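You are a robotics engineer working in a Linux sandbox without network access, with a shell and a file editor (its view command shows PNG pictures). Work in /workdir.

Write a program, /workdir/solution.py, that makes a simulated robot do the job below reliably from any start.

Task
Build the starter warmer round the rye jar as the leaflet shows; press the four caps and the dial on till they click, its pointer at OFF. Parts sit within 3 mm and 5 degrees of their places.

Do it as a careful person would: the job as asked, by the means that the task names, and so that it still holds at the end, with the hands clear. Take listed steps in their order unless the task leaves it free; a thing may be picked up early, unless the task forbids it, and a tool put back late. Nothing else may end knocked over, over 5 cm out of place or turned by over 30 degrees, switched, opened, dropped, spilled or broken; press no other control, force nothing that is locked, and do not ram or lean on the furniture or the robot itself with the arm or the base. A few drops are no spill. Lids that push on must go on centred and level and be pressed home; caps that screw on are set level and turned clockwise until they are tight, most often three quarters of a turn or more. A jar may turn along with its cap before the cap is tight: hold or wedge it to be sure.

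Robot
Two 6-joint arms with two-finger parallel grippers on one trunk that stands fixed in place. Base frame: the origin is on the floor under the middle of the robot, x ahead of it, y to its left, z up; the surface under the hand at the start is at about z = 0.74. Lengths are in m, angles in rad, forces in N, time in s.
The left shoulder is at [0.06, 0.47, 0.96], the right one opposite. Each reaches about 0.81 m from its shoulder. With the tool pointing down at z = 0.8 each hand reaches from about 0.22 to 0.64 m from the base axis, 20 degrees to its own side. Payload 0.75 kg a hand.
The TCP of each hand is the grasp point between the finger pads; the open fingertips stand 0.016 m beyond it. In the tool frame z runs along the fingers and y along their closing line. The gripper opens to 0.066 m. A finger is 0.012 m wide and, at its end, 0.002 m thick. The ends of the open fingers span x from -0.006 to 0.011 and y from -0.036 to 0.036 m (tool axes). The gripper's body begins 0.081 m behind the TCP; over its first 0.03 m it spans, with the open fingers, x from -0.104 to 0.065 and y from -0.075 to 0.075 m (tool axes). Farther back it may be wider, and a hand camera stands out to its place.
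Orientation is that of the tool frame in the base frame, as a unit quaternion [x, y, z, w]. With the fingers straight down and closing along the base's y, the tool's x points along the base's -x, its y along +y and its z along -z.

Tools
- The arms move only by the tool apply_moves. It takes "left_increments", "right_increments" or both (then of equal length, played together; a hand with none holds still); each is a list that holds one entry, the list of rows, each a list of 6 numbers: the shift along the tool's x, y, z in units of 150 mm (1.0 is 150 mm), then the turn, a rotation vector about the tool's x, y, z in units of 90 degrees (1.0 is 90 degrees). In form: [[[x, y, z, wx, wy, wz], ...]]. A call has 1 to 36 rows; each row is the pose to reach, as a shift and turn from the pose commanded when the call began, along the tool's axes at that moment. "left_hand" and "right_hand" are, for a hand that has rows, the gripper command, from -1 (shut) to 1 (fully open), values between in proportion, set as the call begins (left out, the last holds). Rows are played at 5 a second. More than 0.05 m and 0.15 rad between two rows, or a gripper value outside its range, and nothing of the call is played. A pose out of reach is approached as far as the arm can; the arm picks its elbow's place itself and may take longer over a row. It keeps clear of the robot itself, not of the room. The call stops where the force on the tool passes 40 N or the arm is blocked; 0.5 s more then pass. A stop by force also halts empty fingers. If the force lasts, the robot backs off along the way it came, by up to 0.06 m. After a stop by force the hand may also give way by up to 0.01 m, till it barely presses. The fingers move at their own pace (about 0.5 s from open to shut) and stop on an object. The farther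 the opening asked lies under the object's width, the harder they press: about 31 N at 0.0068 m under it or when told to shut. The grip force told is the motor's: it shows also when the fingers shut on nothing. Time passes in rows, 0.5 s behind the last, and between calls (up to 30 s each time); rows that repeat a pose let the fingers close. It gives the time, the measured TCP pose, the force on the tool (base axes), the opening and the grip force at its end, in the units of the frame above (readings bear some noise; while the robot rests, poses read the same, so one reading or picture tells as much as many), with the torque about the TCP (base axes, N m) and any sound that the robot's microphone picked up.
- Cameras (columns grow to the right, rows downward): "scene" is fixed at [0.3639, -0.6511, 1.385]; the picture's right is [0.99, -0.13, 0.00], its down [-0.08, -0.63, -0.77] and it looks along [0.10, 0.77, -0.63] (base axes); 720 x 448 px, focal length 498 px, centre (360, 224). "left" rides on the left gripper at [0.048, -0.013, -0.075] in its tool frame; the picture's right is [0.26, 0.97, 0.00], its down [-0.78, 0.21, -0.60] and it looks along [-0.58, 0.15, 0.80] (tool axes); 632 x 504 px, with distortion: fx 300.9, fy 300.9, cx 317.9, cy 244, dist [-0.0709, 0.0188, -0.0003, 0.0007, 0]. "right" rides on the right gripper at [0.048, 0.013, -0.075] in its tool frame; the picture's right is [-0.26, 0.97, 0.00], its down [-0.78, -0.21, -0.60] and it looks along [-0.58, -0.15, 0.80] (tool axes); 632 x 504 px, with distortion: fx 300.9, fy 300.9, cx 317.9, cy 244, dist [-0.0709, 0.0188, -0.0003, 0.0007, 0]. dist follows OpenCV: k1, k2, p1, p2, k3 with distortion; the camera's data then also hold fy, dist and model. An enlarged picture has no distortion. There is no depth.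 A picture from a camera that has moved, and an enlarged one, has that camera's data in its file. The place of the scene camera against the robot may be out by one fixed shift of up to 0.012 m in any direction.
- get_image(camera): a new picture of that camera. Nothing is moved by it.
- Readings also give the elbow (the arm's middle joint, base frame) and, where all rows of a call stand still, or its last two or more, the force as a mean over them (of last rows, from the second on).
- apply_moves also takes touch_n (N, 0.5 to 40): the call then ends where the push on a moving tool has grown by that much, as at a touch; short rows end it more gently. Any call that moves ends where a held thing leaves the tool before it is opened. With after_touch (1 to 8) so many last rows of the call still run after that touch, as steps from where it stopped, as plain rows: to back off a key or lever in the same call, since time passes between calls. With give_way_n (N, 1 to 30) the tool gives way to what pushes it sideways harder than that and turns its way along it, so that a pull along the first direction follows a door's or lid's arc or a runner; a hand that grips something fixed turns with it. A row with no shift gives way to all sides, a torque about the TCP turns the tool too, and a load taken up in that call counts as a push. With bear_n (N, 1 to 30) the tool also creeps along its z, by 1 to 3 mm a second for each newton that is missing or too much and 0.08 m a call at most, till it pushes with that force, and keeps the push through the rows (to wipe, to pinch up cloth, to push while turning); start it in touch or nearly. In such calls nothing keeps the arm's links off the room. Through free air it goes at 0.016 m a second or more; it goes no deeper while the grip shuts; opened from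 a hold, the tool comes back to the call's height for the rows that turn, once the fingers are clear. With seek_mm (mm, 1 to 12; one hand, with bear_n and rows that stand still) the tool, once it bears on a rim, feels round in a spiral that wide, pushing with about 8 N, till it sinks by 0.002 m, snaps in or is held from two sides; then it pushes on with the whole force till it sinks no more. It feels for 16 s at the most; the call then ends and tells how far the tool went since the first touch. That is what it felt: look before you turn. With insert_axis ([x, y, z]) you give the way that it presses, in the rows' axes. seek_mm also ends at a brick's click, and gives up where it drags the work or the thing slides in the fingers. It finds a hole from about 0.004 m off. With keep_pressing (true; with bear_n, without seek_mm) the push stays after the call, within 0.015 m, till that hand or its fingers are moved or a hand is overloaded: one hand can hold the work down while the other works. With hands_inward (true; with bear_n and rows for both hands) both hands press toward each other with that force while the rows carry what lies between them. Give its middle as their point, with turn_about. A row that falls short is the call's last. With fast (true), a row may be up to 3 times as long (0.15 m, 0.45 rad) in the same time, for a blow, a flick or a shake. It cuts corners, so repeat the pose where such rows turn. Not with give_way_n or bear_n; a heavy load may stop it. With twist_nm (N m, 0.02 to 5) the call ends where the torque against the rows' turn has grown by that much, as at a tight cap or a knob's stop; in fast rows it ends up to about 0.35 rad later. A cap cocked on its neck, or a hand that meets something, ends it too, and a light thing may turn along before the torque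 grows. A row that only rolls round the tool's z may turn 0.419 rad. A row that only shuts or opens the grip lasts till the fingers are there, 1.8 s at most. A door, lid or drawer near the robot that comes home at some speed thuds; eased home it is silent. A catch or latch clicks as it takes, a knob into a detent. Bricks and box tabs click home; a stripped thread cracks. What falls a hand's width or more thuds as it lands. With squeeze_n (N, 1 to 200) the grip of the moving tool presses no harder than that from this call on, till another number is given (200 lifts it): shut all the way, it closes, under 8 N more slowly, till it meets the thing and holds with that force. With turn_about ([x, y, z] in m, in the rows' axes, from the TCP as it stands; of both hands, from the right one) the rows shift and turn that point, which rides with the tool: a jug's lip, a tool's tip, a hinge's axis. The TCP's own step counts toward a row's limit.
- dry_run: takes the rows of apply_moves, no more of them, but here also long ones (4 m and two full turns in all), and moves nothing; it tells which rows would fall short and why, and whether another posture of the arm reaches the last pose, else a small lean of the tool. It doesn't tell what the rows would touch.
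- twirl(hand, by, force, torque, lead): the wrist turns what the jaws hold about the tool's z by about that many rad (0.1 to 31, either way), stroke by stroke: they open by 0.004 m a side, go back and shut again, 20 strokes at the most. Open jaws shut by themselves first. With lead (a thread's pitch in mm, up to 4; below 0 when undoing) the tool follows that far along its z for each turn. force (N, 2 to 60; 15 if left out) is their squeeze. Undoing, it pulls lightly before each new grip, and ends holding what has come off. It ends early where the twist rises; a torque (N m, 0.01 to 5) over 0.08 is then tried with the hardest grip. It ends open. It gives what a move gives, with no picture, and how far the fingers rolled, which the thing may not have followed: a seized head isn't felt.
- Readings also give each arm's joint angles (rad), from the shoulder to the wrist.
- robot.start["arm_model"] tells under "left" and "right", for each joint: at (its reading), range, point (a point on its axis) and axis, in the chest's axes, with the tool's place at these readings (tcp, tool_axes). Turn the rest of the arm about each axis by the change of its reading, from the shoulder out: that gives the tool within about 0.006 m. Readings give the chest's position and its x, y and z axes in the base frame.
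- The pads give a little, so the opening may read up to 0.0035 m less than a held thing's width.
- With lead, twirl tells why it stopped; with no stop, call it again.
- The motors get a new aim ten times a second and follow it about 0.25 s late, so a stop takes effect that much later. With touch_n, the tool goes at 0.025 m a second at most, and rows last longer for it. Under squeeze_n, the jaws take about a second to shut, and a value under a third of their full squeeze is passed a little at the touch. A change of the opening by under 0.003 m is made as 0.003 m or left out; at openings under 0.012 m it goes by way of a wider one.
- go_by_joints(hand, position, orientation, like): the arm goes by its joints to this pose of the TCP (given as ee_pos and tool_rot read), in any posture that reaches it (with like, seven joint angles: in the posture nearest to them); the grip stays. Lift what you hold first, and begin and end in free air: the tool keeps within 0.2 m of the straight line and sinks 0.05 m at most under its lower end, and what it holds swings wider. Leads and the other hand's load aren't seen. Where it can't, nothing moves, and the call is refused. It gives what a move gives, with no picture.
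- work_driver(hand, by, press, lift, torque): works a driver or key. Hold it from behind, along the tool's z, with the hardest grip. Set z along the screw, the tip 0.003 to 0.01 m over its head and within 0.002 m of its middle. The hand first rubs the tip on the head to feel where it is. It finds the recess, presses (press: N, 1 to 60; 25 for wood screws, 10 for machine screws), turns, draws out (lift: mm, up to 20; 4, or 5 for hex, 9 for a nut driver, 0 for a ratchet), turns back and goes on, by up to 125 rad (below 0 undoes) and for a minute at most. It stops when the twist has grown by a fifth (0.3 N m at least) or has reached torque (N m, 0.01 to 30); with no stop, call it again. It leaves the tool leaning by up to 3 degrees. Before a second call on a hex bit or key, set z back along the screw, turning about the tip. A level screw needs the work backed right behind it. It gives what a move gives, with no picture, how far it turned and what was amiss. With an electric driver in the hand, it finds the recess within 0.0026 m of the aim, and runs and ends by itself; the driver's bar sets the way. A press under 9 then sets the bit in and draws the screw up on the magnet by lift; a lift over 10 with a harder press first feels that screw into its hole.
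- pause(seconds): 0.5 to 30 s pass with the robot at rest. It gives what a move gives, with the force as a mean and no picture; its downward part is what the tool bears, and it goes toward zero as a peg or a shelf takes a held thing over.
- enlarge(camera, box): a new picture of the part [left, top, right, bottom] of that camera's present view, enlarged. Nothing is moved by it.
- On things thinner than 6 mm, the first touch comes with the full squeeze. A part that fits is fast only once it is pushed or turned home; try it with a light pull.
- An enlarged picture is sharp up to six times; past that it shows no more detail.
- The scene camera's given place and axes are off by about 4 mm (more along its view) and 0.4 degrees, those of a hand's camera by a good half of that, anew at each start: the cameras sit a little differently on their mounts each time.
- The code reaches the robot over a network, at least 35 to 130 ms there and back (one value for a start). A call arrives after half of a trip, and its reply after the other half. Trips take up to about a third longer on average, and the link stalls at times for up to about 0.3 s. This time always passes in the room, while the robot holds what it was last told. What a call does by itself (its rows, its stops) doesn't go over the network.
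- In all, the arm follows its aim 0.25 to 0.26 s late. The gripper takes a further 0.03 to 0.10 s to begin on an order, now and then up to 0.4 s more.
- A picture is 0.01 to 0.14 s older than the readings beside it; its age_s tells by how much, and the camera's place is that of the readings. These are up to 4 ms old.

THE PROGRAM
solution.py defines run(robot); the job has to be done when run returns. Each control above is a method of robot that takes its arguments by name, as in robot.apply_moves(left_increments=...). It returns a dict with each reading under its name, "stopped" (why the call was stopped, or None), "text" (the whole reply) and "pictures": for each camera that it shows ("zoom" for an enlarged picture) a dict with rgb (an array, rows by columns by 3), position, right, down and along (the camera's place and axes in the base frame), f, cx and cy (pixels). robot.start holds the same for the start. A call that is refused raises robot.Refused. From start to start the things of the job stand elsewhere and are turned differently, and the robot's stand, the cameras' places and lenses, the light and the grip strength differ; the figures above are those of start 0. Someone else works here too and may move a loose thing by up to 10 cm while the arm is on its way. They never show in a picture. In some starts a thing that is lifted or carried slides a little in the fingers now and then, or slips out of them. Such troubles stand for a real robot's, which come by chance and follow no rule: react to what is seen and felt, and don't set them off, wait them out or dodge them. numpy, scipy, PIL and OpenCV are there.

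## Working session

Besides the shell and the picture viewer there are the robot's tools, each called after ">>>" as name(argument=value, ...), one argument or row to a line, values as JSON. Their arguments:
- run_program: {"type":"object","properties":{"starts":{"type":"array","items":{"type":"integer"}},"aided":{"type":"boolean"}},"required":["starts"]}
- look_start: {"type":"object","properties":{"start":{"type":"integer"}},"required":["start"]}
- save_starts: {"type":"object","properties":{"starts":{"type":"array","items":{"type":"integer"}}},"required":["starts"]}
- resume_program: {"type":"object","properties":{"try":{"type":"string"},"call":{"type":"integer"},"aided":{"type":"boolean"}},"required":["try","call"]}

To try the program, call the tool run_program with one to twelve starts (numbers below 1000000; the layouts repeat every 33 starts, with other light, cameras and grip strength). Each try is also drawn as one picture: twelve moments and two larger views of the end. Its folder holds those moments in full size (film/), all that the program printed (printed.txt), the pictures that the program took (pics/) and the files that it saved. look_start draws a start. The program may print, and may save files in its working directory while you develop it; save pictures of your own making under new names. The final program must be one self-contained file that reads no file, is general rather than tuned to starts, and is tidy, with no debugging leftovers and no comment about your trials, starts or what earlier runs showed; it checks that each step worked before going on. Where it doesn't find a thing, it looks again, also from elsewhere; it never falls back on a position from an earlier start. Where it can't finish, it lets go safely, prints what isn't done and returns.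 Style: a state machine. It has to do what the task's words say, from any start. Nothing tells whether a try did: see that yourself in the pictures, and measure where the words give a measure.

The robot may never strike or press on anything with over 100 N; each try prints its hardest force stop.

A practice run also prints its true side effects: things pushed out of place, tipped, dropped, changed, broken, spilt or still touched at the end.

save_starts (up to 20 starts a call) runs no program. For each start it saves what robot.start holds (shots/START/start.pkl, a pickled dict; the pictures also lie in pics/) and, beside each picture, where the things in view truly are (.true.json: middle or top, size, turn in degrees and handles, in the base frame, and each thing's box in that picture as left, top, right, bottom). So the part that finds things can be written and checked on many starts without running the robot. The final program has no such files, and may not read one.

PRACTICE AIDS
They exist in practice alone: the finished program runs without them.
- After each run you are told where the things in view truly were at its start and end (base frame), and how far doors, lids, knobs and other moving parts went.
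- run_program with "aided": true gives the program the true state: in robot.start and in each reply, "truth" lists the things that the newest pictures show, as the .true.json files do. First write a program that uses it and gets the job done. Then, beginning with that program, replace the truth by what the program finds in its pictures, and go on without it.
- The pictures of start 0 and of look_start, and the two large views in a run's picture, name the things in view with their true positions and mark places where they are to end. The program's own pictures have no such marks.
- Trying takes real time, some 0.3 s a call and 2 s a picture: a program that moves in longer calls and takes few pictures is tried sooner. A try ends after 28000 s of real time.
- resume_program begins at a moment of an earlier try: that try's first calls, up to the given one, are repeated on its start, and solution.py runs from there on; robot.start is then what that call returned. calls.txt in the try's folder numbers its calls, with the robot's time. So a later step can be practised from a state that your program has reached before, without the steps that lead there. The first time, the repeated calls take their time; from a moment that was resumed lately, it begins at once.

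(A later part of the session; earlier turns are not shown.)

```bash
cd /workdir && cat src/d_parts.py
```

```text
# ---------------------------------------------------------------- the things on the table

BASE_TOP = 0.772
RACK_TOP = 0.766
RACK_FLOOR = 0.746
CORNERS = 0.05 * np.array([(1, 1), (-1, 1), (-1, -1), (1, -1)])
QUARTER = np.pi / 2


class Thing:
    """Something on the table. Its frame lies in the middle of its foot, unless its kind says otherwise."""
    period = 0.0  # the turn after which it looks the same; 0 for a round thing
    floor = TABLE  # the height of its frame where it waits
    levels = (0.0,)  # the heights in its frame at which its pattern is seen
    least = 0.75  # the likeness to its pattern that a find must have
    grips = ((0.0, 0.0, np.arange(0, 360, 15) * DEG),)  # where it may be held, and which ways the hand may face
    lowest = 0.0025  # how far down the fingertips go on it
    bite = 0.004  # how far behind the fingertips it lies
    spare = 0.016  # how much wider than its width the fingers open
    tilts = (-40, 45)  # how far, in degrees, the hand that holds it may tilt
    lift = 0.012  # how far it goes straight up from where it waits
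    clicks = False  # whether it has to be pressed on till it clicks
    racked = False  # whether it waits upright in a rack
    swing = 0.03  # how far it may have turned between the fingers, as far as a picture can tell

    def __init__(self, frame):
        self.frame = self.home = frame
        self.riders = []  # the things that stand in it or on it

    def move(self, frame):
        """Notes a new pose, for its riders too."""
        for rider in self.riders:
            rider.frame = frame @ inverse(self.frame) @ rider.frame
        self.frame = frame

    def bodies(self):
        return [solid.at(self.frame) for solid in self.solids]

    @classmethod
    def opening(cls):
        return min(cls.width + cls.spare, WIDEST)

    @classmethod
    @lru_cache(maxsize=None)
    def skin(cls):
        return np.vstack([solid.skin() for solid in cls.solids])

    @classmethod
    @lru_cache(maxsize=None)
    def holds(cls, degrees):
        """The poses, in its own frame, at which a hand with this tilt can hold it with the gripper's body clear."""
        tilt, body, holds = degrees * DEG, hand_balls(WIDEST)[hand_balls(WIDEST)[:, 3] > 0], []
        for x, y, facings in cls.grips:
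            for facing in facings:
                hold = pointing_down((0, 0, 0), facing, tilt)
                pad = carry(hold, [0.0005, 0, FINGERTIP - cls.bite])
                hold[:3, 3] = x - pad[0], y - pad[1], cls.lowest + FINGERTIP * np.cos(tilt) + 0.0065 * abs(np.sin(tilt))
                if all((solid.gap(carry(hold, body[:, :3])) > body[:, 3]).all() for solid in cls.solids):
                    holds.append(hold)
        return holds

    @classmethod
    def yaws(cls):
        return np.arange(0, cls.period, 5 * DEG) if cls.period else np.zeros(1)

    @classmethod
    def mosaic(cls, views, grid):
        """How much of the thing's colour the views show at each cell, and which cells they show."""
        total, count = 0, 0
        for view in views:
            mask = view.mask(cls.colour)
            images, shown = zip(*[grid.seen(view, mask, cls.floor + level) for level in cls.levels])
            total, count = total + np.min(images, 0) * np.all(shown, 0), count + np.all(shown, 0)
        return total / np.maximum(count, 1), count > 0

    @classmethod
    def pattern(cls, x, y):
        """How it looks from above, and the area that this pattern covers."""
        return 1.0 * (np.hypot(x, y) < cls.radius), 1.0 * (np.hypot(x, y) < cls.radius + 0.01)

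    @classmethod
    def turned(cls, frame, views):
        """Settles the turn of a find whose pattern does not tell it."""
        return frame


class Leaflet(Thing):
    """Its frame lies in the middle of its front edge."""
    name, colour, radius, period = "leaflet", "wood", 0.21, 2 * np.pi
    least = 0.5
    solids = [Solid([(x, y, z) for x, z in ((0, 0), (0.15, 0.28), (0.3, 0)) for y in (-0.215, 0.215)])]

    @classmethod
    def yaws(cls):
        return np.arange(-30, 31, 2) * DEG

    @classmethod
    def pattern(cls, x, y):
        return 1.0 - (x > 0) * (abs(y) < 0.203), 1.0 * (abs(x - 0.01) < 0.03) * (abs(y) < 0.23)

    @staticmethod
    def outline(eye):
        return [("blue", 1, segment((0, 0.19, 0), (0, -0.19, 0), 60))]


class Base(Thing):
    """Its frame lies in the middle of the ring, on the top face, with the dial's panel toward -y."""
    name, radius, period, floor = "base", 0.145, 2 * np.pi, BASE_TOP
    solids = [block(-0.068, 0.068, -0.125, 0.068, TABLE - BASE_TOP, 0)]
    least = 0.4
    # It is held by the outer wall of a socket.
    grips = ([(0.063 * np.sign(x), y, (QUARTER, -QUARTER)) for x, y in CORNERS]
             + [(x, 0.063, (0, np.pi)) for x in (-0.05, 0.05)])
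    width, spare, lowest, bite, height, tilts = 0.01, 0.011, -0.006, 0.006, 0.0, (-20, 35)

    @classmethod
    def mosaic(cls, views, grid):
        return brightest(views, grid, "blue", cls.floor)

    @classmethod
    def pattern(cls, x, y):
        socket = (abs(abs(x) - 0.05) < 0.0095) & (abs(abs(y) - 0.05) < 0.0095)
        panel = (abs(x) < 0.062) & (abs(y + 0.093) < 0.027)
        beyond = np.maximum(abs(x) - 0.068, abs(y + 0.0285) - 0.0965)
        return (beyond < 0) * (1 - 0.9 * socket - 0.25 * panel), 1.0 * (beyond < 0.015)

    @staticmethod
    def outline(eye):
        return [("blue", 1, rectangle(-0.068, 0.068, -0.125, 0.068, 0, 0.01, 0.005)),
                ("blue", -1, rectangle(-0.0618, 0.0618, -0.12, -0.0663, 0, 0.003, 0.006)),
                ("blue", -1, np.vstack([square(0.0095, 0, 0.002, 0.004, x, y) for x, y in CORNERS]))]


class PaneRack(Thing):
    name, radius, period, levels = "pane rack", 0.106, np.pi, (RACK_TOP - TABLE,)
    least = 0.4
    solids = [slab(0.055, 0.09, 0, RACK_TOP - TABLE)]
    slots, easy_reach = 0.045 * (np.arange(4) - 1.5), 0.578

    @classmethod
    def mosaic(cls, views, grid):
        return brightest(views, grid, "red", RACK_TOP, most=1.35 * WOOD[0])

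    @classmethod
    def pattern(cls, x, y):
        slot = (abs(x) < 0.046) & (abs(y[..., None] - cls.slots).min(-1) < 0.004)
        beyond = np.maximum(abs(x) - 0.055, abs(y) - 0.09)
        return (beyond < 0) * (1 - 1.2 * slot), 1.0 * (beyond < 0.008)

    @classmethod
    def outline(cls, eye):
        z = RACK_TOP - TABLE
        return [("red", 1, rectangle(-0.0545, 0.0545, -0.0895, 0.0895, z, 0.004, 0.005)),
                ("red", -1, np.vstack([rectangle(-0.047, 0.047, y - 0.003, y + 0.003, z, 0.001, 0.008) for y in cls.slots]))]


class PostRack(Thing):
    """It is known by the posts that stand in it."""
    name, colour, radius, period, least = "post rack", "teal", 0.085, np.pi, 0.4
    levels = (0.035, 0.055, 0.075, 0.095, 0.115)
    solids = [slab(0.024, 0.1, 0, RACK_TOP - TABLE)]
    slots, easy_reach = 0.05 * (np.arange(4) - 1.5), 0.6

    @classmethod
    def yaws(cls):
        return np.arange(0, 180, 2) * DEG

    @classmethod
    def pattern(cls, x, y):
        post = (abs(x) < 0.009) & (abs(y[..., None] - cls.slots).min(-1) < 0.009)
        return 1.0 * post, 1.0 * (abs(x) < 0.022) * (abs(y) < 0.1)

    @classmethod
    def outline(cls, eye):
        return joined(*[(Post.outline, flat(0, y, RACK_FLOOR - TABLE), ()) for y in cls.slots])(eye)


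class Dial(Thing):
    """Its pointer lies along x."""
    name, colour, radius, height = "dial", "orange", 0.013, 0.017
    levels = (0.004, 0.016)
    least, width, lowest, bite, clicks = 0.6, 0.026, 0.004, 0.006, True
    solids = [drum(radius, 0, height)]
    shape = Shape(lathe((radius, 0), (radius, 0.0152), (radius - MM, 0.0162)))
    pointer = Shape(block(0.002, 0.0125, -0.00095, 0.00095, 0.0162, height).corners)

    @classmethod
    def outline(cls, eye):
        pointer = cls.pointer.silhouette(eye, 0.0007)
        return [("teal", -1, cls.shape.silhouette(eye)), ("red", -1, pointer[abs(pointer[:, 3]) > 0.5])]

    @classmethod
    def turned(cls, frame, views):
        rings = carry(frame, [arc(radius, cls.height, 90)[:, :3] for radius in (0.005, 0.007, 0.009, 0.0105)])
        light = sum(np.where(view.shows(rings), sample(view.feature("red"), view.pixels(rings)), 255) for view in views)
        return frame @ flat(yaw=(light.sum(0).argmin() + 0.5) * 4 * DEG)


class Plate(Thing):
    name, colour, radius, height = "heat plate", "steel", 0.029, 0.012
    levels = (height,)
    least, width, lowest, bite = 0.8, 0.058, 0.0045, 0.003
    solids = [drum(radius, 0, height)]

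    @classmethod
    def outline(cls, eye):
        return [("blue", 1, arc(0.02755, cls.height, 72))]


class Jar(Thing):
    name, colour, radius, height = "jar", "gold", 0.027, 0.076
    levels = (0.066, 0.075)
    least, width, lowest, bite, tilts = 0.6, 0.054, 0.054, 0.012, (-20, 60)
    solids = [drum(radius, 0, height)]
    shape = Shape(lathe((0.0257, 0.065), (0.0257, height - MM), (0.0247, height)))

    @classmethod
    def outline(cls, eye):
        return [("gold", 1, cls.shape.silhouette(eye))]


class Post(Thing):
    name, colour, radius, period, floor = "post", "teal", 0.009, QUARTER, RACK_FLOOR
    shoulder, height, racked = 0.118, 0.134, True
    levels = (0.03, 0.05, 0.07, 0.09, 0.11)
    solids = [slab(0.008, 0.008, 0, shoulder), drum(0.003, shoulder, height)]
    grips = ((0.0, 0.0, np.arange(4) * QUARTER),)
    least, width, spare, lowest, bite, tilts, lift = 0.4, 0.016, 0.012, 0.075, FINGERTIP, (-25, 10), 0.028
    shape = Shape(solids[0].corners)

    @classmethod
    def yaws(cls):
        return np.zeros(1)

    @classmethod
    def outline(cls, eye):
        """The long edges of the faces that show their colour, the foot, and the far ends of the prongs."""
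        rows = cls.shape.silhouette(eye, 0.0008, graze=0.012)
        upright, top = abs(rows[:, 5]) > 0.5, rows[:, 2] > cls.shoulder - MM
        prong = (abs(rows[:, :2]).min(1) > 0.0042) & (abs(rows[:, :2]).min(1) < 0.0075)
        far = rows[:, :2] @ unit(eye[:2]) < -0.005
        return [("teal", 1, np.vstack([rows[upright][::4], rows[~upright & ~top], rows[~upright & top & prong & far]]))]


class Pane(Thing):
    """Its face lies along x and z."""
    name, radius, period, floor, height, racked = "pane", 0.0455, np.pi, RACK_FLOOR, 0.096, True
    solids = [slab(0.0455, 0.0015, 0, height)]
    grips = ((0.0, 0.0, (0, np.pi)),)
    width, spare, lowest, bite, tilts, lift, swing = 0.003, 0.011, 0.062, FINGERTIP, (-25, 15), 0.028, 0.004

    @classmethod
    def outline(cls, eye):
        """The strip of its top edge with the nearer bevel; its faces are hardly seen."""
        bends = [(-0.0425, cls.height), (0.02, cls.height), (0.0425, cls.height), (0.0455, cls.height - 0.003)]
        rim = np.array([(x, -0.0015, z) for x, z in bends] + [(x, 0.0015, z) for x, z in bends[::-1]])
        rim[:, :2] *= -1 if eye[0] < 0 else 1
        counts = 16, 12, 3, 8, 3, 12, 16, 6
        return [("glass", 1, np.vstack([segment(*side) for side in zip(rim, np.roll(rim, -1, 0), counts)]))]


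class Frame(Thing):
    name, colour, radius, height, period = "top frame", "white", 0.087, 0.008, QUARTER
    levels = (height,)
    solids = [block(0.038, 0.061, -0.061, 0.061, 0, 0.008).at(flat(yaw=k * QUARTER)) for k in range(4)]
    grips = [(0.0495 * np.cos(a), 0.0495 * np.sin(a), (a + QUARTER, a - QUARTER)) for a in np.arange(4) * QUARTER]
    width, lowest, bite, tilts = 0.023, 0.0015, 0.003, (-20, 35)

    @classmethod
    def pattern(cls, x, y):
        out = np.maximum(abs(x), abs(y))
        return 1.0 * (out > 0.038) * (out < 0.061), 1.0 * (out < 0.07)

    @classmethod
    def outline(cls, eye):
        return [("blue", 1, square(0.0606, cls.height, 0.008, 0.004)),
                ("blue", -1, np.vstack([square(0.0384, cls.height, 0.003, 0.004)]
                                       + [arc(0.0038, cls.height, 10, x, y) for x, y in CORNERS]))]


class Cap(Thing):
    name, colour, radius, height = "cap", "black", 0.009, 0.012
    levels = (0.002, 0.011)
    width, lowest, clicks = 0.018, 0.0035, True
    solids = [drum(radius, 0, height)]
    shape = Shape(lathe((radius, 0), (radius, height - 1.2 * MM), (radius - 1.2 * MM, height)))

    @classmethod
    def outline(cls, eye):
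        return [("red", -1, cls.shape.silhouette(eye))]


class Lid(Thing):
    name, colour, radius, height, period = "lid", "teal", 0.057, 0.03, QUARTER
    levels = (0.009,)
    width, lowest, bite = 0.02, 0.014, 0.007
    solids = [slab(0.043, 0.043, 0, 0.01), drum(0.01, 0.01, height)]
    shape = Shape(np.vstack([lathe((0.0118, 0.0058), (0.0118, 0.008), (0.011, 0.009), facets=32) + (x, y, 0)
                             for x, y in 0.62 * CORNERS]))

    @classmethod
    def pattern(cls, x, y):
        beyond = np.hypot(np.maximum(abs(x) - 0.031, 0), np.maximum(abs(y) - 0.031, 0)) - 0.012
        return 1.0 * (beyond < 0), 1.0 * (beyond < 0.012)

    @classmethod
    def outline(cls, eye):
        return [("teal", 1, cls.shape.silhouette(eye, 0.003))]


def brightest(views, grid, feature, z, most=np.inf):
    """The brightest that any of the views shows at each cell, and which cells they show."""
    images, shown = zip(*[grid.seen(view, cv2.GaussianBlur(view.feature(feature), (0, 0), view.focal / 400), z)
                          for view in views])
    return np.minimum(np.max(np.multiply(images, shown), 0), most), np.any(shown, 0)


def candidates(kind, views, area, count, others=()):
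    """The places in an area (x from, to, y from, to) that look most like a kind of thing, off the other solids."""
    grid = Grid(*area, np.clip(kind.radius / 40, 0.0015, 0.004))
    image, shown = kind.mosaic(views, grid)
    yaws = kind.yaws()
    scores = np.array([likeness(image, shown, *kind.pattern(*grid.stencil(kind.radius + 0.025, yaw))) for yaw in yaws])
    best = scores.max(0)
    for solid in others:
        best[grid.covered(solid)] = 0
    return [(score, flat(grid.xs[column], grid.ys[row], kind.floor, yaws[scores[:, row, column].argmax()]))
            for score, row, column in grid.peaks(best, count, kind.radius * 1.5) if score > kind.least]
```

```bash
cd /workdir && cat src/e_bench.py
```

```text
# ---------------------------------------------------------------- the bench

WORKSPACE = (0.2, 0.84, -0.54, 0.56)
TABLE_TOP = block(0, 1.2, -1, 1, 0.6, TABLE)
NEIGHBOURS = [block(0.2, 1, 0.54, 1, TABLE, 0.86), block(0.7, 1, -1, -0.36, TABLE, 1.0)]
UNSURVEYED = [block(0.2, 0.75, -0.6, 0.6, TABLE, 0.885),
              Solid([(x, y, z) for x, z in ((0.62, TABLE), (0.78, 1.04), (1.0, TABLE)) for y in (-1, 1)])]
SURVEY_SPOTS = {"left": ((0.33, 0.05), (0.55, 0.05), (0.66, 0.15), (0.6, 0.33), (0.35, 0.33)),
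                "right": ((0.33, -0.02), (0.55, -0.02), (0.62, -0.25), (0.38, -0.25))}
# Height, distance toward the shoulder, and in degrees how far round the base and how far turned the camera is.
BASE_POSTURES = ((0.32, 0.1, 0, 0), (0.25, 0.14, 70, -50), (0.25, 0.05, 0, -115), (0.24, 0.24, 0, -20),
                 (0.3, 0.18, -60, -30), (0.25, 0.14, -70, 60), (0.25, 0.05, 0, 115), (0.3, 0.18, 60, 40))
COARSE = np.array([8, 5, 3, 2, 1.2, 1]) * MM
FINE = np.array([3, 2, 1.2, 1, 1]) * MM


def clearance(bulk, solids, enough=0.03):
    """The least room between some balls and some solids, told up to what is enough."""
    least, lows, highs = enough, bulk[:, :3] - bulk[:, 3:] - enough, bulk[:, :3] + bulk[:, 3:] + enough
    lowest, highest = lows.min(0), highs.max(0)
    for solid in solids:
        low, high = solid.corners.min(0), solid.corners.max(0)
        if (highest > low).all() and (lowest < high).all():
            near = bulk[((highs > low) & (lows < high)).all(1)]
            least = (solid.gap(near[:, :3]) - near[:, 3]).min(initial=least)
    return least


class Clutter:
    """All that is neither bare table nor a known thing, taken to stand some centimetres high."""
    top = TABLE + 0.05

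    def __init__(self, views, solids):
        self.grid = grid = Grid(*WORKSPACE, 0.004)
        bare, steepest = np.zeros((2, len(grid.ys), len(grid.xs)))
        for view in views:
            wood, shown = grid.seen(view, view.mask("wood"), TABLE)
            hidden = grid.seen(view, view.shade(solids, 6), TABLE)[0] > 0
            steep = shown * np.where(hidden, 0.01, unit(view.eye - grid.points(TABLE))[..., 2])
            bare, steepest = np.where(steep > steepest, np.maximum(wood, hidden), bare), np.maximum(steep, steepest)
        patches = cv2.connectedComponents(cv2.morphologyEx((bare > 0.5).astype("u1"), cv2.MORPH_OPEN, np.ones((3, 3), "u1")))[1]
        taken = (patches != np.bincount(patches[patches > 0]).argmax()).astype("u1")
        taken = cv2.morphologyEx(taken, cv2.MORPH_OPEN, np.ones((4, 4), "u1"))
        taken[[0, -1]] = taken[:, [0, -1]] = 1
        self.distance = (cv2.distanceTransform(1 - taken, cv2.DIST_L2, 5) - cv2.distanceTransform(taken, cv2.DIST_L2, 5)) * grid.cell
        self.corners = np.array([(WORKSPACE[0], WORKSPACE[2], TABLE), (WORKSPACE[1], WORKSPACE[3], self.top)])

    def gap(self, points):
        column, row = np.clip(self.grid.cells(points), 0, np.array(self.distance.shape[::-1]) - 1).T
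        return np.maximum(self.distance[row, column], points[:, 2] - self.top)


class Bench:
    """What is known of the things on the table, and the means to look at them and to move among them."""

    def __init__(self, robot):
        self.robot = robot
        self.left, self.right = self.arms = Arm(robot, "left"), Arm(robot, "right")
        self.lenses = {arm: robot.start["pictures"][arm.name] for arm in self.arms}
        self.base, self.clutter = None, None
        self.things, self.parked = [], set()
        self.stands, self.sightings = [], []  # the poses that the base has had, and how the hands saw it there

    def all(self, kind):
        return [thing for thing in self.things if isinstance(thing, kind)]

    def carrier(self, thing):
        """What a thing stands in or on, or None where that is the table."""
        return next((other for other in self.things if thing in other.riders), None)

    def loose(self):
        """The parts that stand on the table."""
        return [part for part in self.all((Dial, Plate, Jar, Frame, Cap, Lid)) if not self.carrier(part)]

    def lifted(self, thing):
        if self.carrier(thing):
            self.carrier(thing).riders.remove(thing)

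    def bodies(self, *without):
        return [solid for thing in self.things if thing not in without for solid in thing.bodies()]

    def obstacles(self, *without):
        return [TABLE_TOP] + NEIGHBOURS + ([self.clutter] if self.clutter else UNSURVEYED) + self.bodies(*without)

    # ---- moving

    def route(self, arm, goal, hand, solids):
        """The lowest way up, across and down to a set of joint readings that keeps clear, or None."""
        def room(path):
            return clearance(np.vstack([arm.bulk(joints, hand) for joints in path]), solids)

        def rise(joints, height):
            tool = arm.tool_at(joints)
            count = int(np.ceil(max(height - tool[2, 3], 0) / 0.03))
            return [joints] + [arm.drawn_in(raised(tool, (height - tool[2, 3]) * (k + 1) / count)) for k in range(count)]

        ends = min(room([arm.joints]), room([goal]))
        best = None
        for height in np.arange(min(arm.tool[2, 3], arm.tool_at(goal)[2, 3]), 1.14, 0.025):
            up, down = rise(arm.joints, height), rise(goal, height)[::-1]
            if any(joints is None for joints in up + down):
                break
            across = list(np.linspace(up[-1], down[0], int(abs(down[0] - up[-1]).max() / 0.04) + 2))
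            free = min(room(across) - 0.01, room(up + down))
            if best is None or free > best[0] + 0.001:
                best = free, up[1:] + up[-1:] * (len(up) > 1) + across[-1:] * (1 + (len(down) > 1)) + down[1:]
            if free > min(0.015, ends - 0.001) and room(across) > 0.02:
                break
        return best[1] if best and best[0] > min(0, ends - 0.011) else None

    def travel(self, arm, goal, opening=None):
        """Takes an arm, with what it holds, to a set of joint readings; the other arm gets out of the way first."""
        other = self.left if arm is self.right else self.right
        if other not in self.parked and self.base:
            self.park(other)
        self.go(arm, goal, opening)

    def go(self, arm, goal, opening=None):
        hand = hand_balls(round(max(arm.opening, opening or 0), 3))
        if arm.load:
            hand = np.vstack([hand, balls(carry(inverse(arm.hold), arm.load.skin()), 0)])
        path = None if goal is None else self.route(arm, goal, hand, self.obstacles(arm.load))
        if path is None:
            raise Setback(f"there is no clear way for the {arm.name} arm")
        self.parked.discard(arm)
        arm.pursue(path, rest=2, opening=opening)

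    def park(self, arm):
        self.go(arm, arm.solve(pointing_down((0.33, 0.45 * arm.side, 1.06), 0)))
        self.parked.add(arm)

    # ---- looking

    def picture(self, arm, around=None, margin=0.02):
        """A new picture from a hand at rest; enlarged, where points are given, to what lies round them."""
        if around is None:
            return View(self.robot.get_image(camera=arm.name)["pictures"][arm.name], arm)
        whole = View(self.lenses[arm], arm)
        pixels = whole.pixels(around)
        pad = margin * whole.focal / np.linalg.norm(around.mean(0) - whole.eye)
        low, high = np.clip(pixels.min(0) - pad, 0, whole.size), np.clip(pixels.max(0) + pad, 0, whole.size)
        size = whole.size * np.clip(((high - low) / whole.size).max(), 1 / 5, 1)
        corner = np.clip((low + high - size) / 2, 0, whole.size - size)
        box = [int(round(value)) for value in (*corner, *corner + size)]
        return View(self.robot.enlarge(camera=arm.name, box=box)["pictures"]["zoom"], arm)

    def face(self, arm, target, height, away=0.0, round_by=0.0, turn=0.0, opening=WIDEST):
        """Shows a point to a hand's camera, from a height over it and some way toward the shoulder."""
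        bearing = arm.bearing(target)
        for extra in np.arange(0, 0.3, 0.02):
            eye = target + height * UP - rot([0, 0, bearing + round_by]) @ [away, 0, 0] - rot([0, 0, bearing]) @ [extra, 0, 0]
            joints = arm.solve(arm.looking(eye, target, bearing + turn))
            if joints is not None and clearance(arm.bulk(joints, hand_balls(WIDEST)), self.obstacles()) > 0.015:
                self.travel(arm, joints, opening)
                return True
        return False

    def screens(self, thing):
        """The solids that can hide a part of a thing."""
        foot = thing.frame[2, 3]
        return [solid for other in self.things if other is not thing and not isinstance(other, Pane)
                for solid in other.bodies() if solid.corners[:, 2].max() > foot + 0.005]

    # ---- calibration

    def glimpse_base(self, view, middle, half):
        """The base as one picture shows it, allowing for a camera whose pose is known only roughly."""
        grid = Grid(middle[0] - half, middle[0] + half, middle[1] - half, middle[1] + half, 0.004)
        image, shown = Base.mosaic([view], grid)
        yaws = Base.yaws()
        scores = np.array([likeness(image, shown, *Base.pattern(*grid.stencil(0.165, yaw))) for yaw in yaws])
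        fits = []
        for sector in np.split(np.arange(len(yaws)), 6):
            for score, row, column in grid.peaks(scores[sector].max(0), 2, 0.05):
                if score > 0.6 * scores.max():
                    yaw = yaws[sector[scores[sector, row, column].argmax()]]
                    fits.append(fit([view], Base.outline, flat(grid.xs[column], grid.ys[row], BASE_TOP, yaw),
                                    [0.03] * 3 + [0.1] * 3, np.array([10, 7, 4, 2.5, 1.5, 1]) * MM))
        best = max(fits, key=lambda found: found.count * found.support, default=None)
        return best if best and best.support > 0.65 and best.count > 90 else None

    def search_base(self):
        for arm, x, y in ((self.left, 0.46, 0.08), (self.left, 0.56, 0.1), (self.left, 0.38, 0.02),
                          (self.right, 0.5, -0.1), (self.left, 0.48, 0.25), (self.right, 0.4, -0.2)):
            other = self.left if arm is self.right else self.right
            if other not in self.parked:
                self.park(other)
            if self.face(arm, np.array([x, y, BASE_TOP]), 0.36, 0.1, opening=0):
                found = self.glimpse_base(self.picture(arm), (x, y), 0.3)
                if found:
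                    self.base = self.base or Base(found.frame)
                    self.base.move(level(found.frame, BASE_TOP))
                    return
        raise Setback("the base is not in sight")

    def sight_base(self, arm, count):
        """Measures the base from so many postures of an arm, and corrects the arm's errors by them."""
        middle, seen = carry(self.base.frame, [0, -0.0285, 0]), 0
        for height, away, round_by, turn in BASE_POSTURES:
            if seen == count or not self.face(arm, middle, height, away, round_by * DEG, turn * DEG, opening=0):
                continue
            view = self.picture(arm, self.base.bodies()[0].corners, 0.015 if seen > 2 else 0.04)
            found = self.glimpse_base(view, middle, 0.2)
            if found:
                seen += 1
                spread = np.linalg.inv(found.information) + np.diag([0.2 * MM] * 3 + [0.0007] * 3) ** 2
                self.sightings.append((arm, view.joints, inverse(view.frame) @ found.frame, len(self.stands) - 1,
                                       np.linalg.cholesky(np.linalg.inv(spread)).T))
                self.adjust()
        if seen < count * 0.6:
            raise Lost(self.base, f"is not seen well enough by the {arm.name} camera")

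    def calibrate(self, count):
        """Measures the base where it now stands with both hands."""
        self.stands.append(self.base.frame)
        for arm in self.arms:
            self.sight_base(arm, count)

    def adjust(self):
        """Finds the encoder offsets, camera mounts and base poses that explain all sightings of the base."""
        stands, split = self.stands, 2 * len(ERRORS)
        spreads = np.r_[ERRORS, ERRORS, np.ones(3 * len(stands))]

        def misses(values):
            for arm, errors in zip(self.arms, (values * spreads)[:split].reshape(2, -1)):
                arm.correct(errors)
            self.stands = [stand @ flat(x, y, 0, yaw) for stand, (x, y, yaw) in zip(stands, values[split:].reshape(-1, 3))]
            return np.concatenate([values] + [weight @ untwist(inverse(arm.tool_at(joints) @ arm.mount @ seen) @ self.stands[k])
                                              for arm, joints, seen, k, weight in self.sightings])

        values = np.r_[self.left.errors, self.right.errors, np.zeros(3 * len(stands))] / spreads
        misses(least_squares(misses, values, x_scale="jac", loss="soft_l1", f_scale=2, max_nfev=12).x)
        self.base.move(self.stands[-1])

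    # ---- finding things

    def overview(self, arm, spots):
        """Pictures from high above some places on the table."""
        return [self.picture(arm) for x, y in spots
                if self.face(arm, np.array([x, y, TABLE]), 0.38, 0.08, 0, -arm.bearing((x, y)))]

    def learn_wood(self, arm, views):
        grid = Grid(0.3, 0.64, -0.3, 0.33, 0.005)
        seen = [grid.seen(view, view.rgb.astype("f4"), TABLE) for view in views]
        arm.wood = np.median(np.vstack([image[shown] for image, shown in seen]), 0)

    def find(self, kind, views, area, count, others):
        """Up to so many things of a kind in an area, apart from some other solids."""
        things = []
        for _, frame in candidates(kind, views, area, count, others):
            frame = kind.turned(frame, views)
            spread = [0.004, 0.004, 1e-5, 1e-5, 1e-5, 0.05]
            things.append(kind(fit(views, kind.outline, frame, spread, COARSE[1:4], self.screens(kind(frame))).frame))
        return things

    def take_stock(self, views):
        """Finds all things in the pictures; returns the names of those that are missing."""
        self.things, missing = [self.base], []
        for view in views:
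            view.place()
        for kind, count in ((Leaflet, 1), (Lid, 1), (Frame, 1), (Jar, 1), (PostRack, 1), (PaneRack, 1), (Plate, 1),
                            (Dial, 1), (Cap, 4)):
            found = self.find(kind, views, WORKSPACE, count, self.bodies())
            self.things += found
            missing += [kind.name] * (count - len(found))
        for rack_kind, kind in ((PostRack, Post), (PaneRack, Pane)):
            for rack in self.all(rack_kind):
                rack.riders = [kind(rack.frame @ flat(0, y, RACK_FLOOR - TABLE)) for y in rack.slots]
                self.things += rack.riders
        if not missing:
            self.clutter = Clutter(views, self.bodies())
        return missing

    def relocate(self, thing):
        """Looks for a thing from above: round its last place, and then all over the table."""
        if isinstance(thing, Base):
            return self.search_base()
        if isinstance(thing, (Post, Pane)):
            raise Lost(thing, "has fallen")
        x, y = thing.frame[:2, 3]
        nearer = min(self.arms, key=lambda arm: np.linalg.norm(arm.shoulder[:2] - (x, y)))
        rounds = ((nearer, ((x, y), (x - 0.08, y + 0.06), (x + 0.05, y - 0.06))),
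                  *((arm, SURVEY_SPOTS[arm.name]) for arm in self.arms))
        views = []
        for arm, spots in rounds:
            views += self.overview(arm, spots)
            found = views and self.find(type(thing), views, WORKSPACE, 1, self.bodies(thing, *thing.riders))
            if found:
                turn = wrap(yaw_of(found[0].frame) - yaw_of(thing.frame), thing.period or 2 * np.pi)
                return thing.move(flat(*found[0].frame[:3, 3], yaw_of(thing.frame) + turn))
        raise Lost(thing, "is nowhere to be seen")
```

```bash
cd /workdir && cat src/f_plan.py
```

```text
# ---------------------------------------------------------------- planning

SOCKET_DEPTH = 0.0205
SHOULDERS = Post.shoulder - SOCKET_DEPTH  # how high the frame lies over the base
TOWER = slab(0.061, 0.061, 0, SHOULDERS + 0.02)
HOVER = 0.018  # how high over its way in a part is first held
DRAG_STEP = 0.01
RUBBING = 0.08  # how far from its middle, on the whole, the base rubs on the table
WORTH_A_DRAG = 2.5  # the least gain in cost for which a thing is dragged
LEAST_BEND = 0.56  # the elbow's reading at the longest reach that leaves room to correct


@dataclass(eq=False)
class Seat:
    """A part's place on the base."""
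    kind: type
    place: np.ndarray
    rise: float  # how far the part goes in
    period: float  # the turn after which the part fits again; 0 if it fits at any turn
    part: Thing = None  # what has been put there
    clicked: bool = False
    done: bool = False  # whether that sits as it should

    def targets(self, base):
        turns = np.arange(0, 2 * np.pi - 1e-6, self.period or 15 * DEG)
        return [(0.0, base @ self.place @ flat(yaw=yaw)) for yaw in turns]


def leaflet_steps():
    """The seats of the leaflet's steps 2 to 9. Within a step the order is free."""
    return [[Seat(Dial, flat(0.035, -0.093, 0.001, QUARTER), 0.011, 2 * np.pi)],
            [Seat(Plate, flat(z=MM), 0.003, 0)],
            [Seat(Jar, flat(z=MM + Plate.height), 0.0, 0)],
            [Seat(Post, flat(x, y, -SOCKET_DEPTH), SOCKET_DEPTH, QUARTER) for x, y in CORNERS],
            [Seat(Pane, flat(yaw=k * QUARTER) @ flat(0, 0.05, MM), SHOULDERS - MM, np.pi) for k in range(4)],
            [Seat(Frame, flat(z=SHOULDERS), Post.height - Post.shoulder, QUARTER)],
            [Seat(Cap, flat(x, y, SHOULDERS + Frame.height), 0.008, 0) for x, y in CORNERS],
            [Seat(Lid, flat(z=SHOULDERS + Frame.height - 0.0058), 0.006, QUARTER)]]


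@dataclass
class Plan:
    """One arm's way to take a part and put it somewhere."""
    cost: float
    arm: Arm
    part: Thing
    hold: np.ndarray  # the tool's pose in the part's frame
    target: np.ndarray  # the part's pose at the end


@dataclass
class Drag:
    """One arm's way to slide the base, or a rack, over the table by a handle."""
    arm: Arm
    thing: Thing
    handle: Thing
    hold: np.ndarray  # the tool's pose in the handle's frame
    path: list  # the thing's poses on the way
    in_the_way: list  # the parts that have to be put aside first


def standing_off(kind, hold):
    """The hold drawn back along the fingers till their tips are well over the part."""
    return hold @ flat(z=(kind.height - kind.lowest + 0.016) / hold[2, 2])


def strain(arm, tools, opening, solids):
    """How awkward some tool poses are for an arm; endless where it cannot take them or would touch something."""
    postures = []
    for tool in tools:
        postures.append(arm.solve(tool))
        if postures[-1] is None or postures[-1][2] < LEAST_BEND or abs(postures[-1] - postures[-2:][0]).max() > 1:
            return np.inf
    postures = np.array(postures)
    bulk = np.vstack([arm.bulk(joints, hand_balls(opening)) for joints in postures])
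    if clearance(bulk, solids) < 0.0005:
        return np.inf
    tight = max(0.0, 1 - clearance(bulk + [0, 0, 0.007, 0], solids) / 0.008)
    stretched, straight = max(0.0, 1.0 - postures[:, 2].min()), max(0.0, 0.7 - postures[:, 4].min())
    near_end = max(0.0, abs(postures[:, 5]).max() - 2.6)
    return 4 * tight + 12 * stretched ** 2 + 20 * (straight ** 2 + near_end) + 0.05 * (postures[0, [3, 5]] ** 2).sum()


def ways_to_take(bench, parts, care=1.0, further=(), without=()):
    """Yields the cost, part, arm and hold of each way to take one of some parts, after the cost of its tilt alone."""
    kind, obstacles = type(parts[0]), [bench.obstacles(part, *without) + list(further) for part in parts]
    tilts = range(kind.tilts[0], kind.tilts[1] + 1, 5)
    for tilting, degrees in sorted((care * (degrees / 15) ** 2 + excess(-degrees, 20, 8), degrees) for degrees in tilts):
        for (part, solids), arm, hold in itertools.product(zip(parts, obstacles), bench.arms, kind.holds(degrees)):
            tools = part.frame @ hold, raised(part.frame @ hold, part.lift), part.frame @ standing_off(kind, hold)
            yield tilting, tilting + strain(arm, tools, kind.opening(), solids), part, arm, hold


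def cost_to_take(bench, part, further=(), without=()):
    """The least cost of taking a part, with some further solids in the way or without some things."""
    least = np.inf
    for tilting, taking, *_ in ways_to_take(bench, [part], 1.0, further, without):
        if tilting >= least:
            break
        least = min(least, taking)
    return least


def best_plan(bench, parts, targets, seat=None, limit=np.inf):
    """The easiest way for either arm to put one of some parts at one of some poses, or None.

    The targets are pairs of a cost and a pose, the cheapest first; they lie on the table unless a seat is given.
    """
    best, known, rise = None, {}, seat.rise if seat else 0.0
    solids = bench.obstacles(*parts[:1] * (len(parts) == 1))
    for tilting, taking, part, arm, hold in ways_to_take(bench, parts, 1.0 if seat else 0.4):
        if tilting + targets[0][0] >= limit:
            break
        for cost, target in targets:
            if taking + cost >= limit:
                break
            end = target @ hold
            key = arm.name, (end.round(4) + 0.0).tobytes()
            if key not in known:
                known[key] = strain(arm, [raised(end, up) for up in (rise + HOVER, rise / 2, 0)], part.opening(), solids)
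            if taking + cost + known[key] < limit:
                limit = taking + cost + known[key]
                best = Plan(limit, arm, part, hold, target)
    return best


class Floor:
    """How far each spot of the table lies from the clutter, and from each of some groups of solids."""

    def __init__(self, bench, groups):
        self.grid = grid = bench.clutter.grid
        free = [~np.any([grid.covered(solid) for solid in group], 0) for group in groups]
        self.maps = np.array([bench.clutter.distance + 0.005] + [
            (cv2.distanceTransform(cells.astype("u1"), cv2.DIST_L2, 5) - 0.5) * grid.cell for cells in free])

    def room(self, points):
        """The least distance of each set of points from the clutter and from each group."""
        column, row = np.moveaxis(np.clip(self.grid.cells(points), 0, np.array(self.maps.shape[:0:-1]) - 1), -1, 0)
        return self.maps[:, row, column].min(-1)


def reaches(bench, places):
    """How far some places lie from the left and from the right shoulder."""
    return [np.linalg.norm(places[..., :2] - arm.shoulder[:2], axis=-1) for arm in bench.arms]


def excess(length, easy, unit_of_cost):
    return (np.maximum(length - easy, 0) / unit_of_cost) ** 2


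def placed(poses, points):
    """Points of a thing, seen from above, at each of some rows of x, y and yaw."""
    spots = (poses[..., :1] + 1j * poses[..., 1:2]) + np.exp(1j * poses[..., 2:]) * (points[:, 0] + 1j * points[:, 1])
    return np.stack([spots.real, spots.imag], -1)


def awkwardness(bench, thing, poses, shielded):
    """What it would cost to work with the base, or a rack, at some rows of x, y and yaw.

    A rack has to end near where it stood, and away from the parts that it shields from the hands.
    """
    if isinstance(thing, Base):
        left, right = reaches(bench, poses)
        return excess(left, 0.49, 0.018) + 8 * np.log1p(excess(right, 0.57, 0.022) / 8)
    slots = placed(poses, carry(inverse(thing.frame), [rider.frame[:3, 3] for rider in thing.riders]))
    close = sum(excess(-np.linalg.norm(slots - part.frame[:2, 3], axis=-1).min(-1), -0.19, 0.012) for part in shielded)
    strayed = np.linalg.norm(poses[..., :2] - thing.home[:2, 3], axis=-1) > 0.04
    strayed |= abs(wrap(poses[..., 2] - yaw_of(thing.home))) > 17 * DEG
    return excess(reaches(bench, slots)[0].max(-1), thing.easy_reach, 0.012) + close + 1000 * strayed


def trails(thing, grip):
    """The rows of x, y and yaw that a thing goes through, step by step, when a point of it is led along various curves.

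    The base is too heavy to be turned by the fingers, so it trails; a rack turns with the hand.
    """
    heading, bend = np.array(list(itertools.product(np.arange(0, 360, 10) * DEG, (-12, -6, 0, 6, 12)))).T
    lever = grip - complex(*thing.solids[0].corners.mean(0)[:2])
    yaw, rows = yaw_of(thing.frame) + 0 * bend, []
    point = complex(*thing.frame[:2, 3]) + grip * np.exp(1j * yaw)
    for step in range(28):
        way = DRAG_STEP * np.exp(1j * (heading + bend * DRAG_STEP * step))
        trailing = (way * np.conj(lever * np.exp(1j * yaw))).imag / (RUBBING ** 2 + abs(lever) ** 2)
        point, yaw = point + way, yaw + (trailing if isinstance(thing, Base) else bend * DRAG_STEP / 2)
        middle = point - grip * np.exp(1j * yaw)
        rows.append(np.c_[middle.real, middle.imag, yaw])
    return np.stack(rows, 1)


def plan_drag(bench, thing, stuck=()):
    """A drag that brings the base, or a rack, within easier reach, or None. What is stuck cannot be put aside."""
    now = np.array([*thing.frame[:2, 3], yaw_of(thing.frame)])
    shielded = [part for part in bench.all((Dial, Plate, Jar)) if thing is not bench.base and not bench.carrier(part)
                and apart(part.frame, thing.frame) < 0.3 and cost_to_take(bench, part) == np.inf]
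    best, limit = None, awkwardness(bench, thing, now, shielded) - WORTH_A_DRAG
    if limit < 0:
        return None
    others = [other for other in bench.things if other is not thing and not bench.carrier(other)]
    floor, solids = Floor(bench, [other.bodies() for other in others]), bench.obstacles(thing, *thing.riders)
    tolls = np.array([np.inf] + [1.0 if other in bench.loose() and other not in stuck else np.inf for other in others])
    low, high = thing.solids[0].corners.min(0), thing.solids[0].corners.max(0)
    rim = rectangle(low[0], high[0], low[1], high[1], 0, -0.004, 0.012)
    margins = np.minimum(0.012, floor.room(placed(now, rim)) - 0.003)[:, None, None]

    @lru_cache(maxsize=None)
    def pulls(x, y):
        paths = trails(thing, complex(x, y))
        blocked = np.logical_or.accumulate(floor.room(placed(paths, rim)) < margins, -1)
        costs = awkwardness(bench, thing, paths, shielded) + np.where(blocked, tolls[:, None, None], 0).sum(0)
        return paths, blocked, costs + 6 * DRAG_STEP * np.arange(paths.shape[1])

    for tilting, taking, handle, arm, hold in ways_to_take(bench, [thing] if thing is bench.base else thing.riders, 0.2):
        if taking >= limit:
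            continue
        inward = inverse(thing.frame) @ handle.frame @ hold
        paths, blocked, costs = pulls(*carry(inward, [0, 0, FINGERTIP - handle.bite])[:2].round(2))
        for curve in np.argsort(costs.min(1))[:12]:
            steps = costs[curve].argmin()
            if taking + costs[curve, steps] >= limit:
                break
            path = [flat(x, y, thing.floor, yaw) for x, y, yaw in paths[curve, steps::-2][::-1]]
            cost = taking + costs[curve, steps] + strain(arm, [step @ inward for step in [thing.frame] + path], handle.opening(), solids)
            if cost < limit:
                limit, best = cost, Drag(arm, thing, handle, hold, path, list(itertools.compress(others, blocked[1:, curve, steps])))
    return best


def free_spots(bench, part, cost_at, count, keep_off=()):
    """Some good places on the table for a part, well apart; each is a list of pairs of cost and pose, variously turned."""
    floor = Floor(bench, [bench.bodies(part) + list(keep_off)])
    room = floor.maps.min(0) - part.skin()[:, 0].max()
    costs = cost_at(floor.grid.points(TABLE)) + excess(-room, -0.045, 0.02) + 1000 * (room < 0.012)
    spots = []
    for score, row, column in floor.grid.peaks(-costs, count, 0.03):
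        turns = np.array([0, 1, -1, 2, -2, 3, -3, 4, -4, 5, -5, 6, -6, 8, -8, 10, -10, 12]) * 15 * DEG
        poses = [flat(floor.grid.xs[column], floor.grid.ys[row], TABLE, yaw_of(part.frame) + turn) for turn in turns]
        spots.append([(-score, spot) for spot in poses if score > -1000 and floor.room(carry(spot, part.skin())).min() > 0.008])
    return [spot for spot in spots if spot]


def spots_for(bench, arm, part, count, keep_off=()):
    """Free places near a part that lie within an arm's easy reach."""
    def cost_at(places):
        reach = reaches(bench, places)[bench.arms.index(arm)]
        return excess(reach, 0.53, 0.04) + excess(-reach, -0.33, 0.02) + 4 * np.linalg.norm(places - part.frame[:3, 3], axis=-1)

    return free_spots(bench, part, cost_at, count, keep_off)


def plan_aside(bench, part, keep_off, base):
    """A way to put a part off some solids and, if there is room, well away from where the base is to stand; or None."""
    for reach in (0.15, 0.12, 0.07):
        solids = keep_off + [drum(reach, 0, MM).at(base)]
        targets = [target for arm in bench.arms for spot in spots_for(bench, arm, part, 8, solids) for target in spot]
        plan = targets and best_plan(bench, [part], sorted(targets, key=lambda target: target[0]))
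        if plan:
            return plan


def shut_in(bench, part):
    """Whether a part that is wanted late would be hard to get at once the walls stand."""
    return cost_to_take(bench, part, [TOWER.at(bench.base.frame)]) > cost_to_take(bench, part) + 4


def plan_access(bench, parts):
    """A way to put aside a loose part that keeps the hands from one of some parts, or None."""
    for part, other in itertools.product(parts, bench.loose()):
        if other is not part and apart(part.frame, other.frame) < 0.2 and cost_to_take(bench, part, without=[other]) < np.inf:
            plan = plan_aside(bench, other, [drum(0.15, 0, MM).at(part.frame)], bench.base.frame)
            if plan and cost_to_take(bench, part) == np.inf:
                return plan


def plan_relay(bench, parts, seat, limit):
    """A way to stand a part on the table where it is easier to take to its seat, with either arm; or None."""
    part, best = min(parts, key=lambda part: abs(part.frame[1, 3])), None
    start, nearer = part.frame, bench.arms[np.argmin(reaches(bench, part.frame[:, 3]))]
    shared = free_spots(bench, part, lambda places: excess(np.maximum(*reaches(bench, places)), 0.55, 0.03), 7)
    for spot in shared + spots_for(bench, nearer, part, 4):
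        first = best_plan(bench, [part], [(0.0, target) for _, target in spot], limit=limit)
        if first:
            part.frame = first.target
            second = best_plan(bench, [part], seat.targets(bench.base.frame), seat, limit - first.cost)
            part.frame = start
            if second:
                best, limit = first, first.cost + second.cost - 0.5
    return best
```

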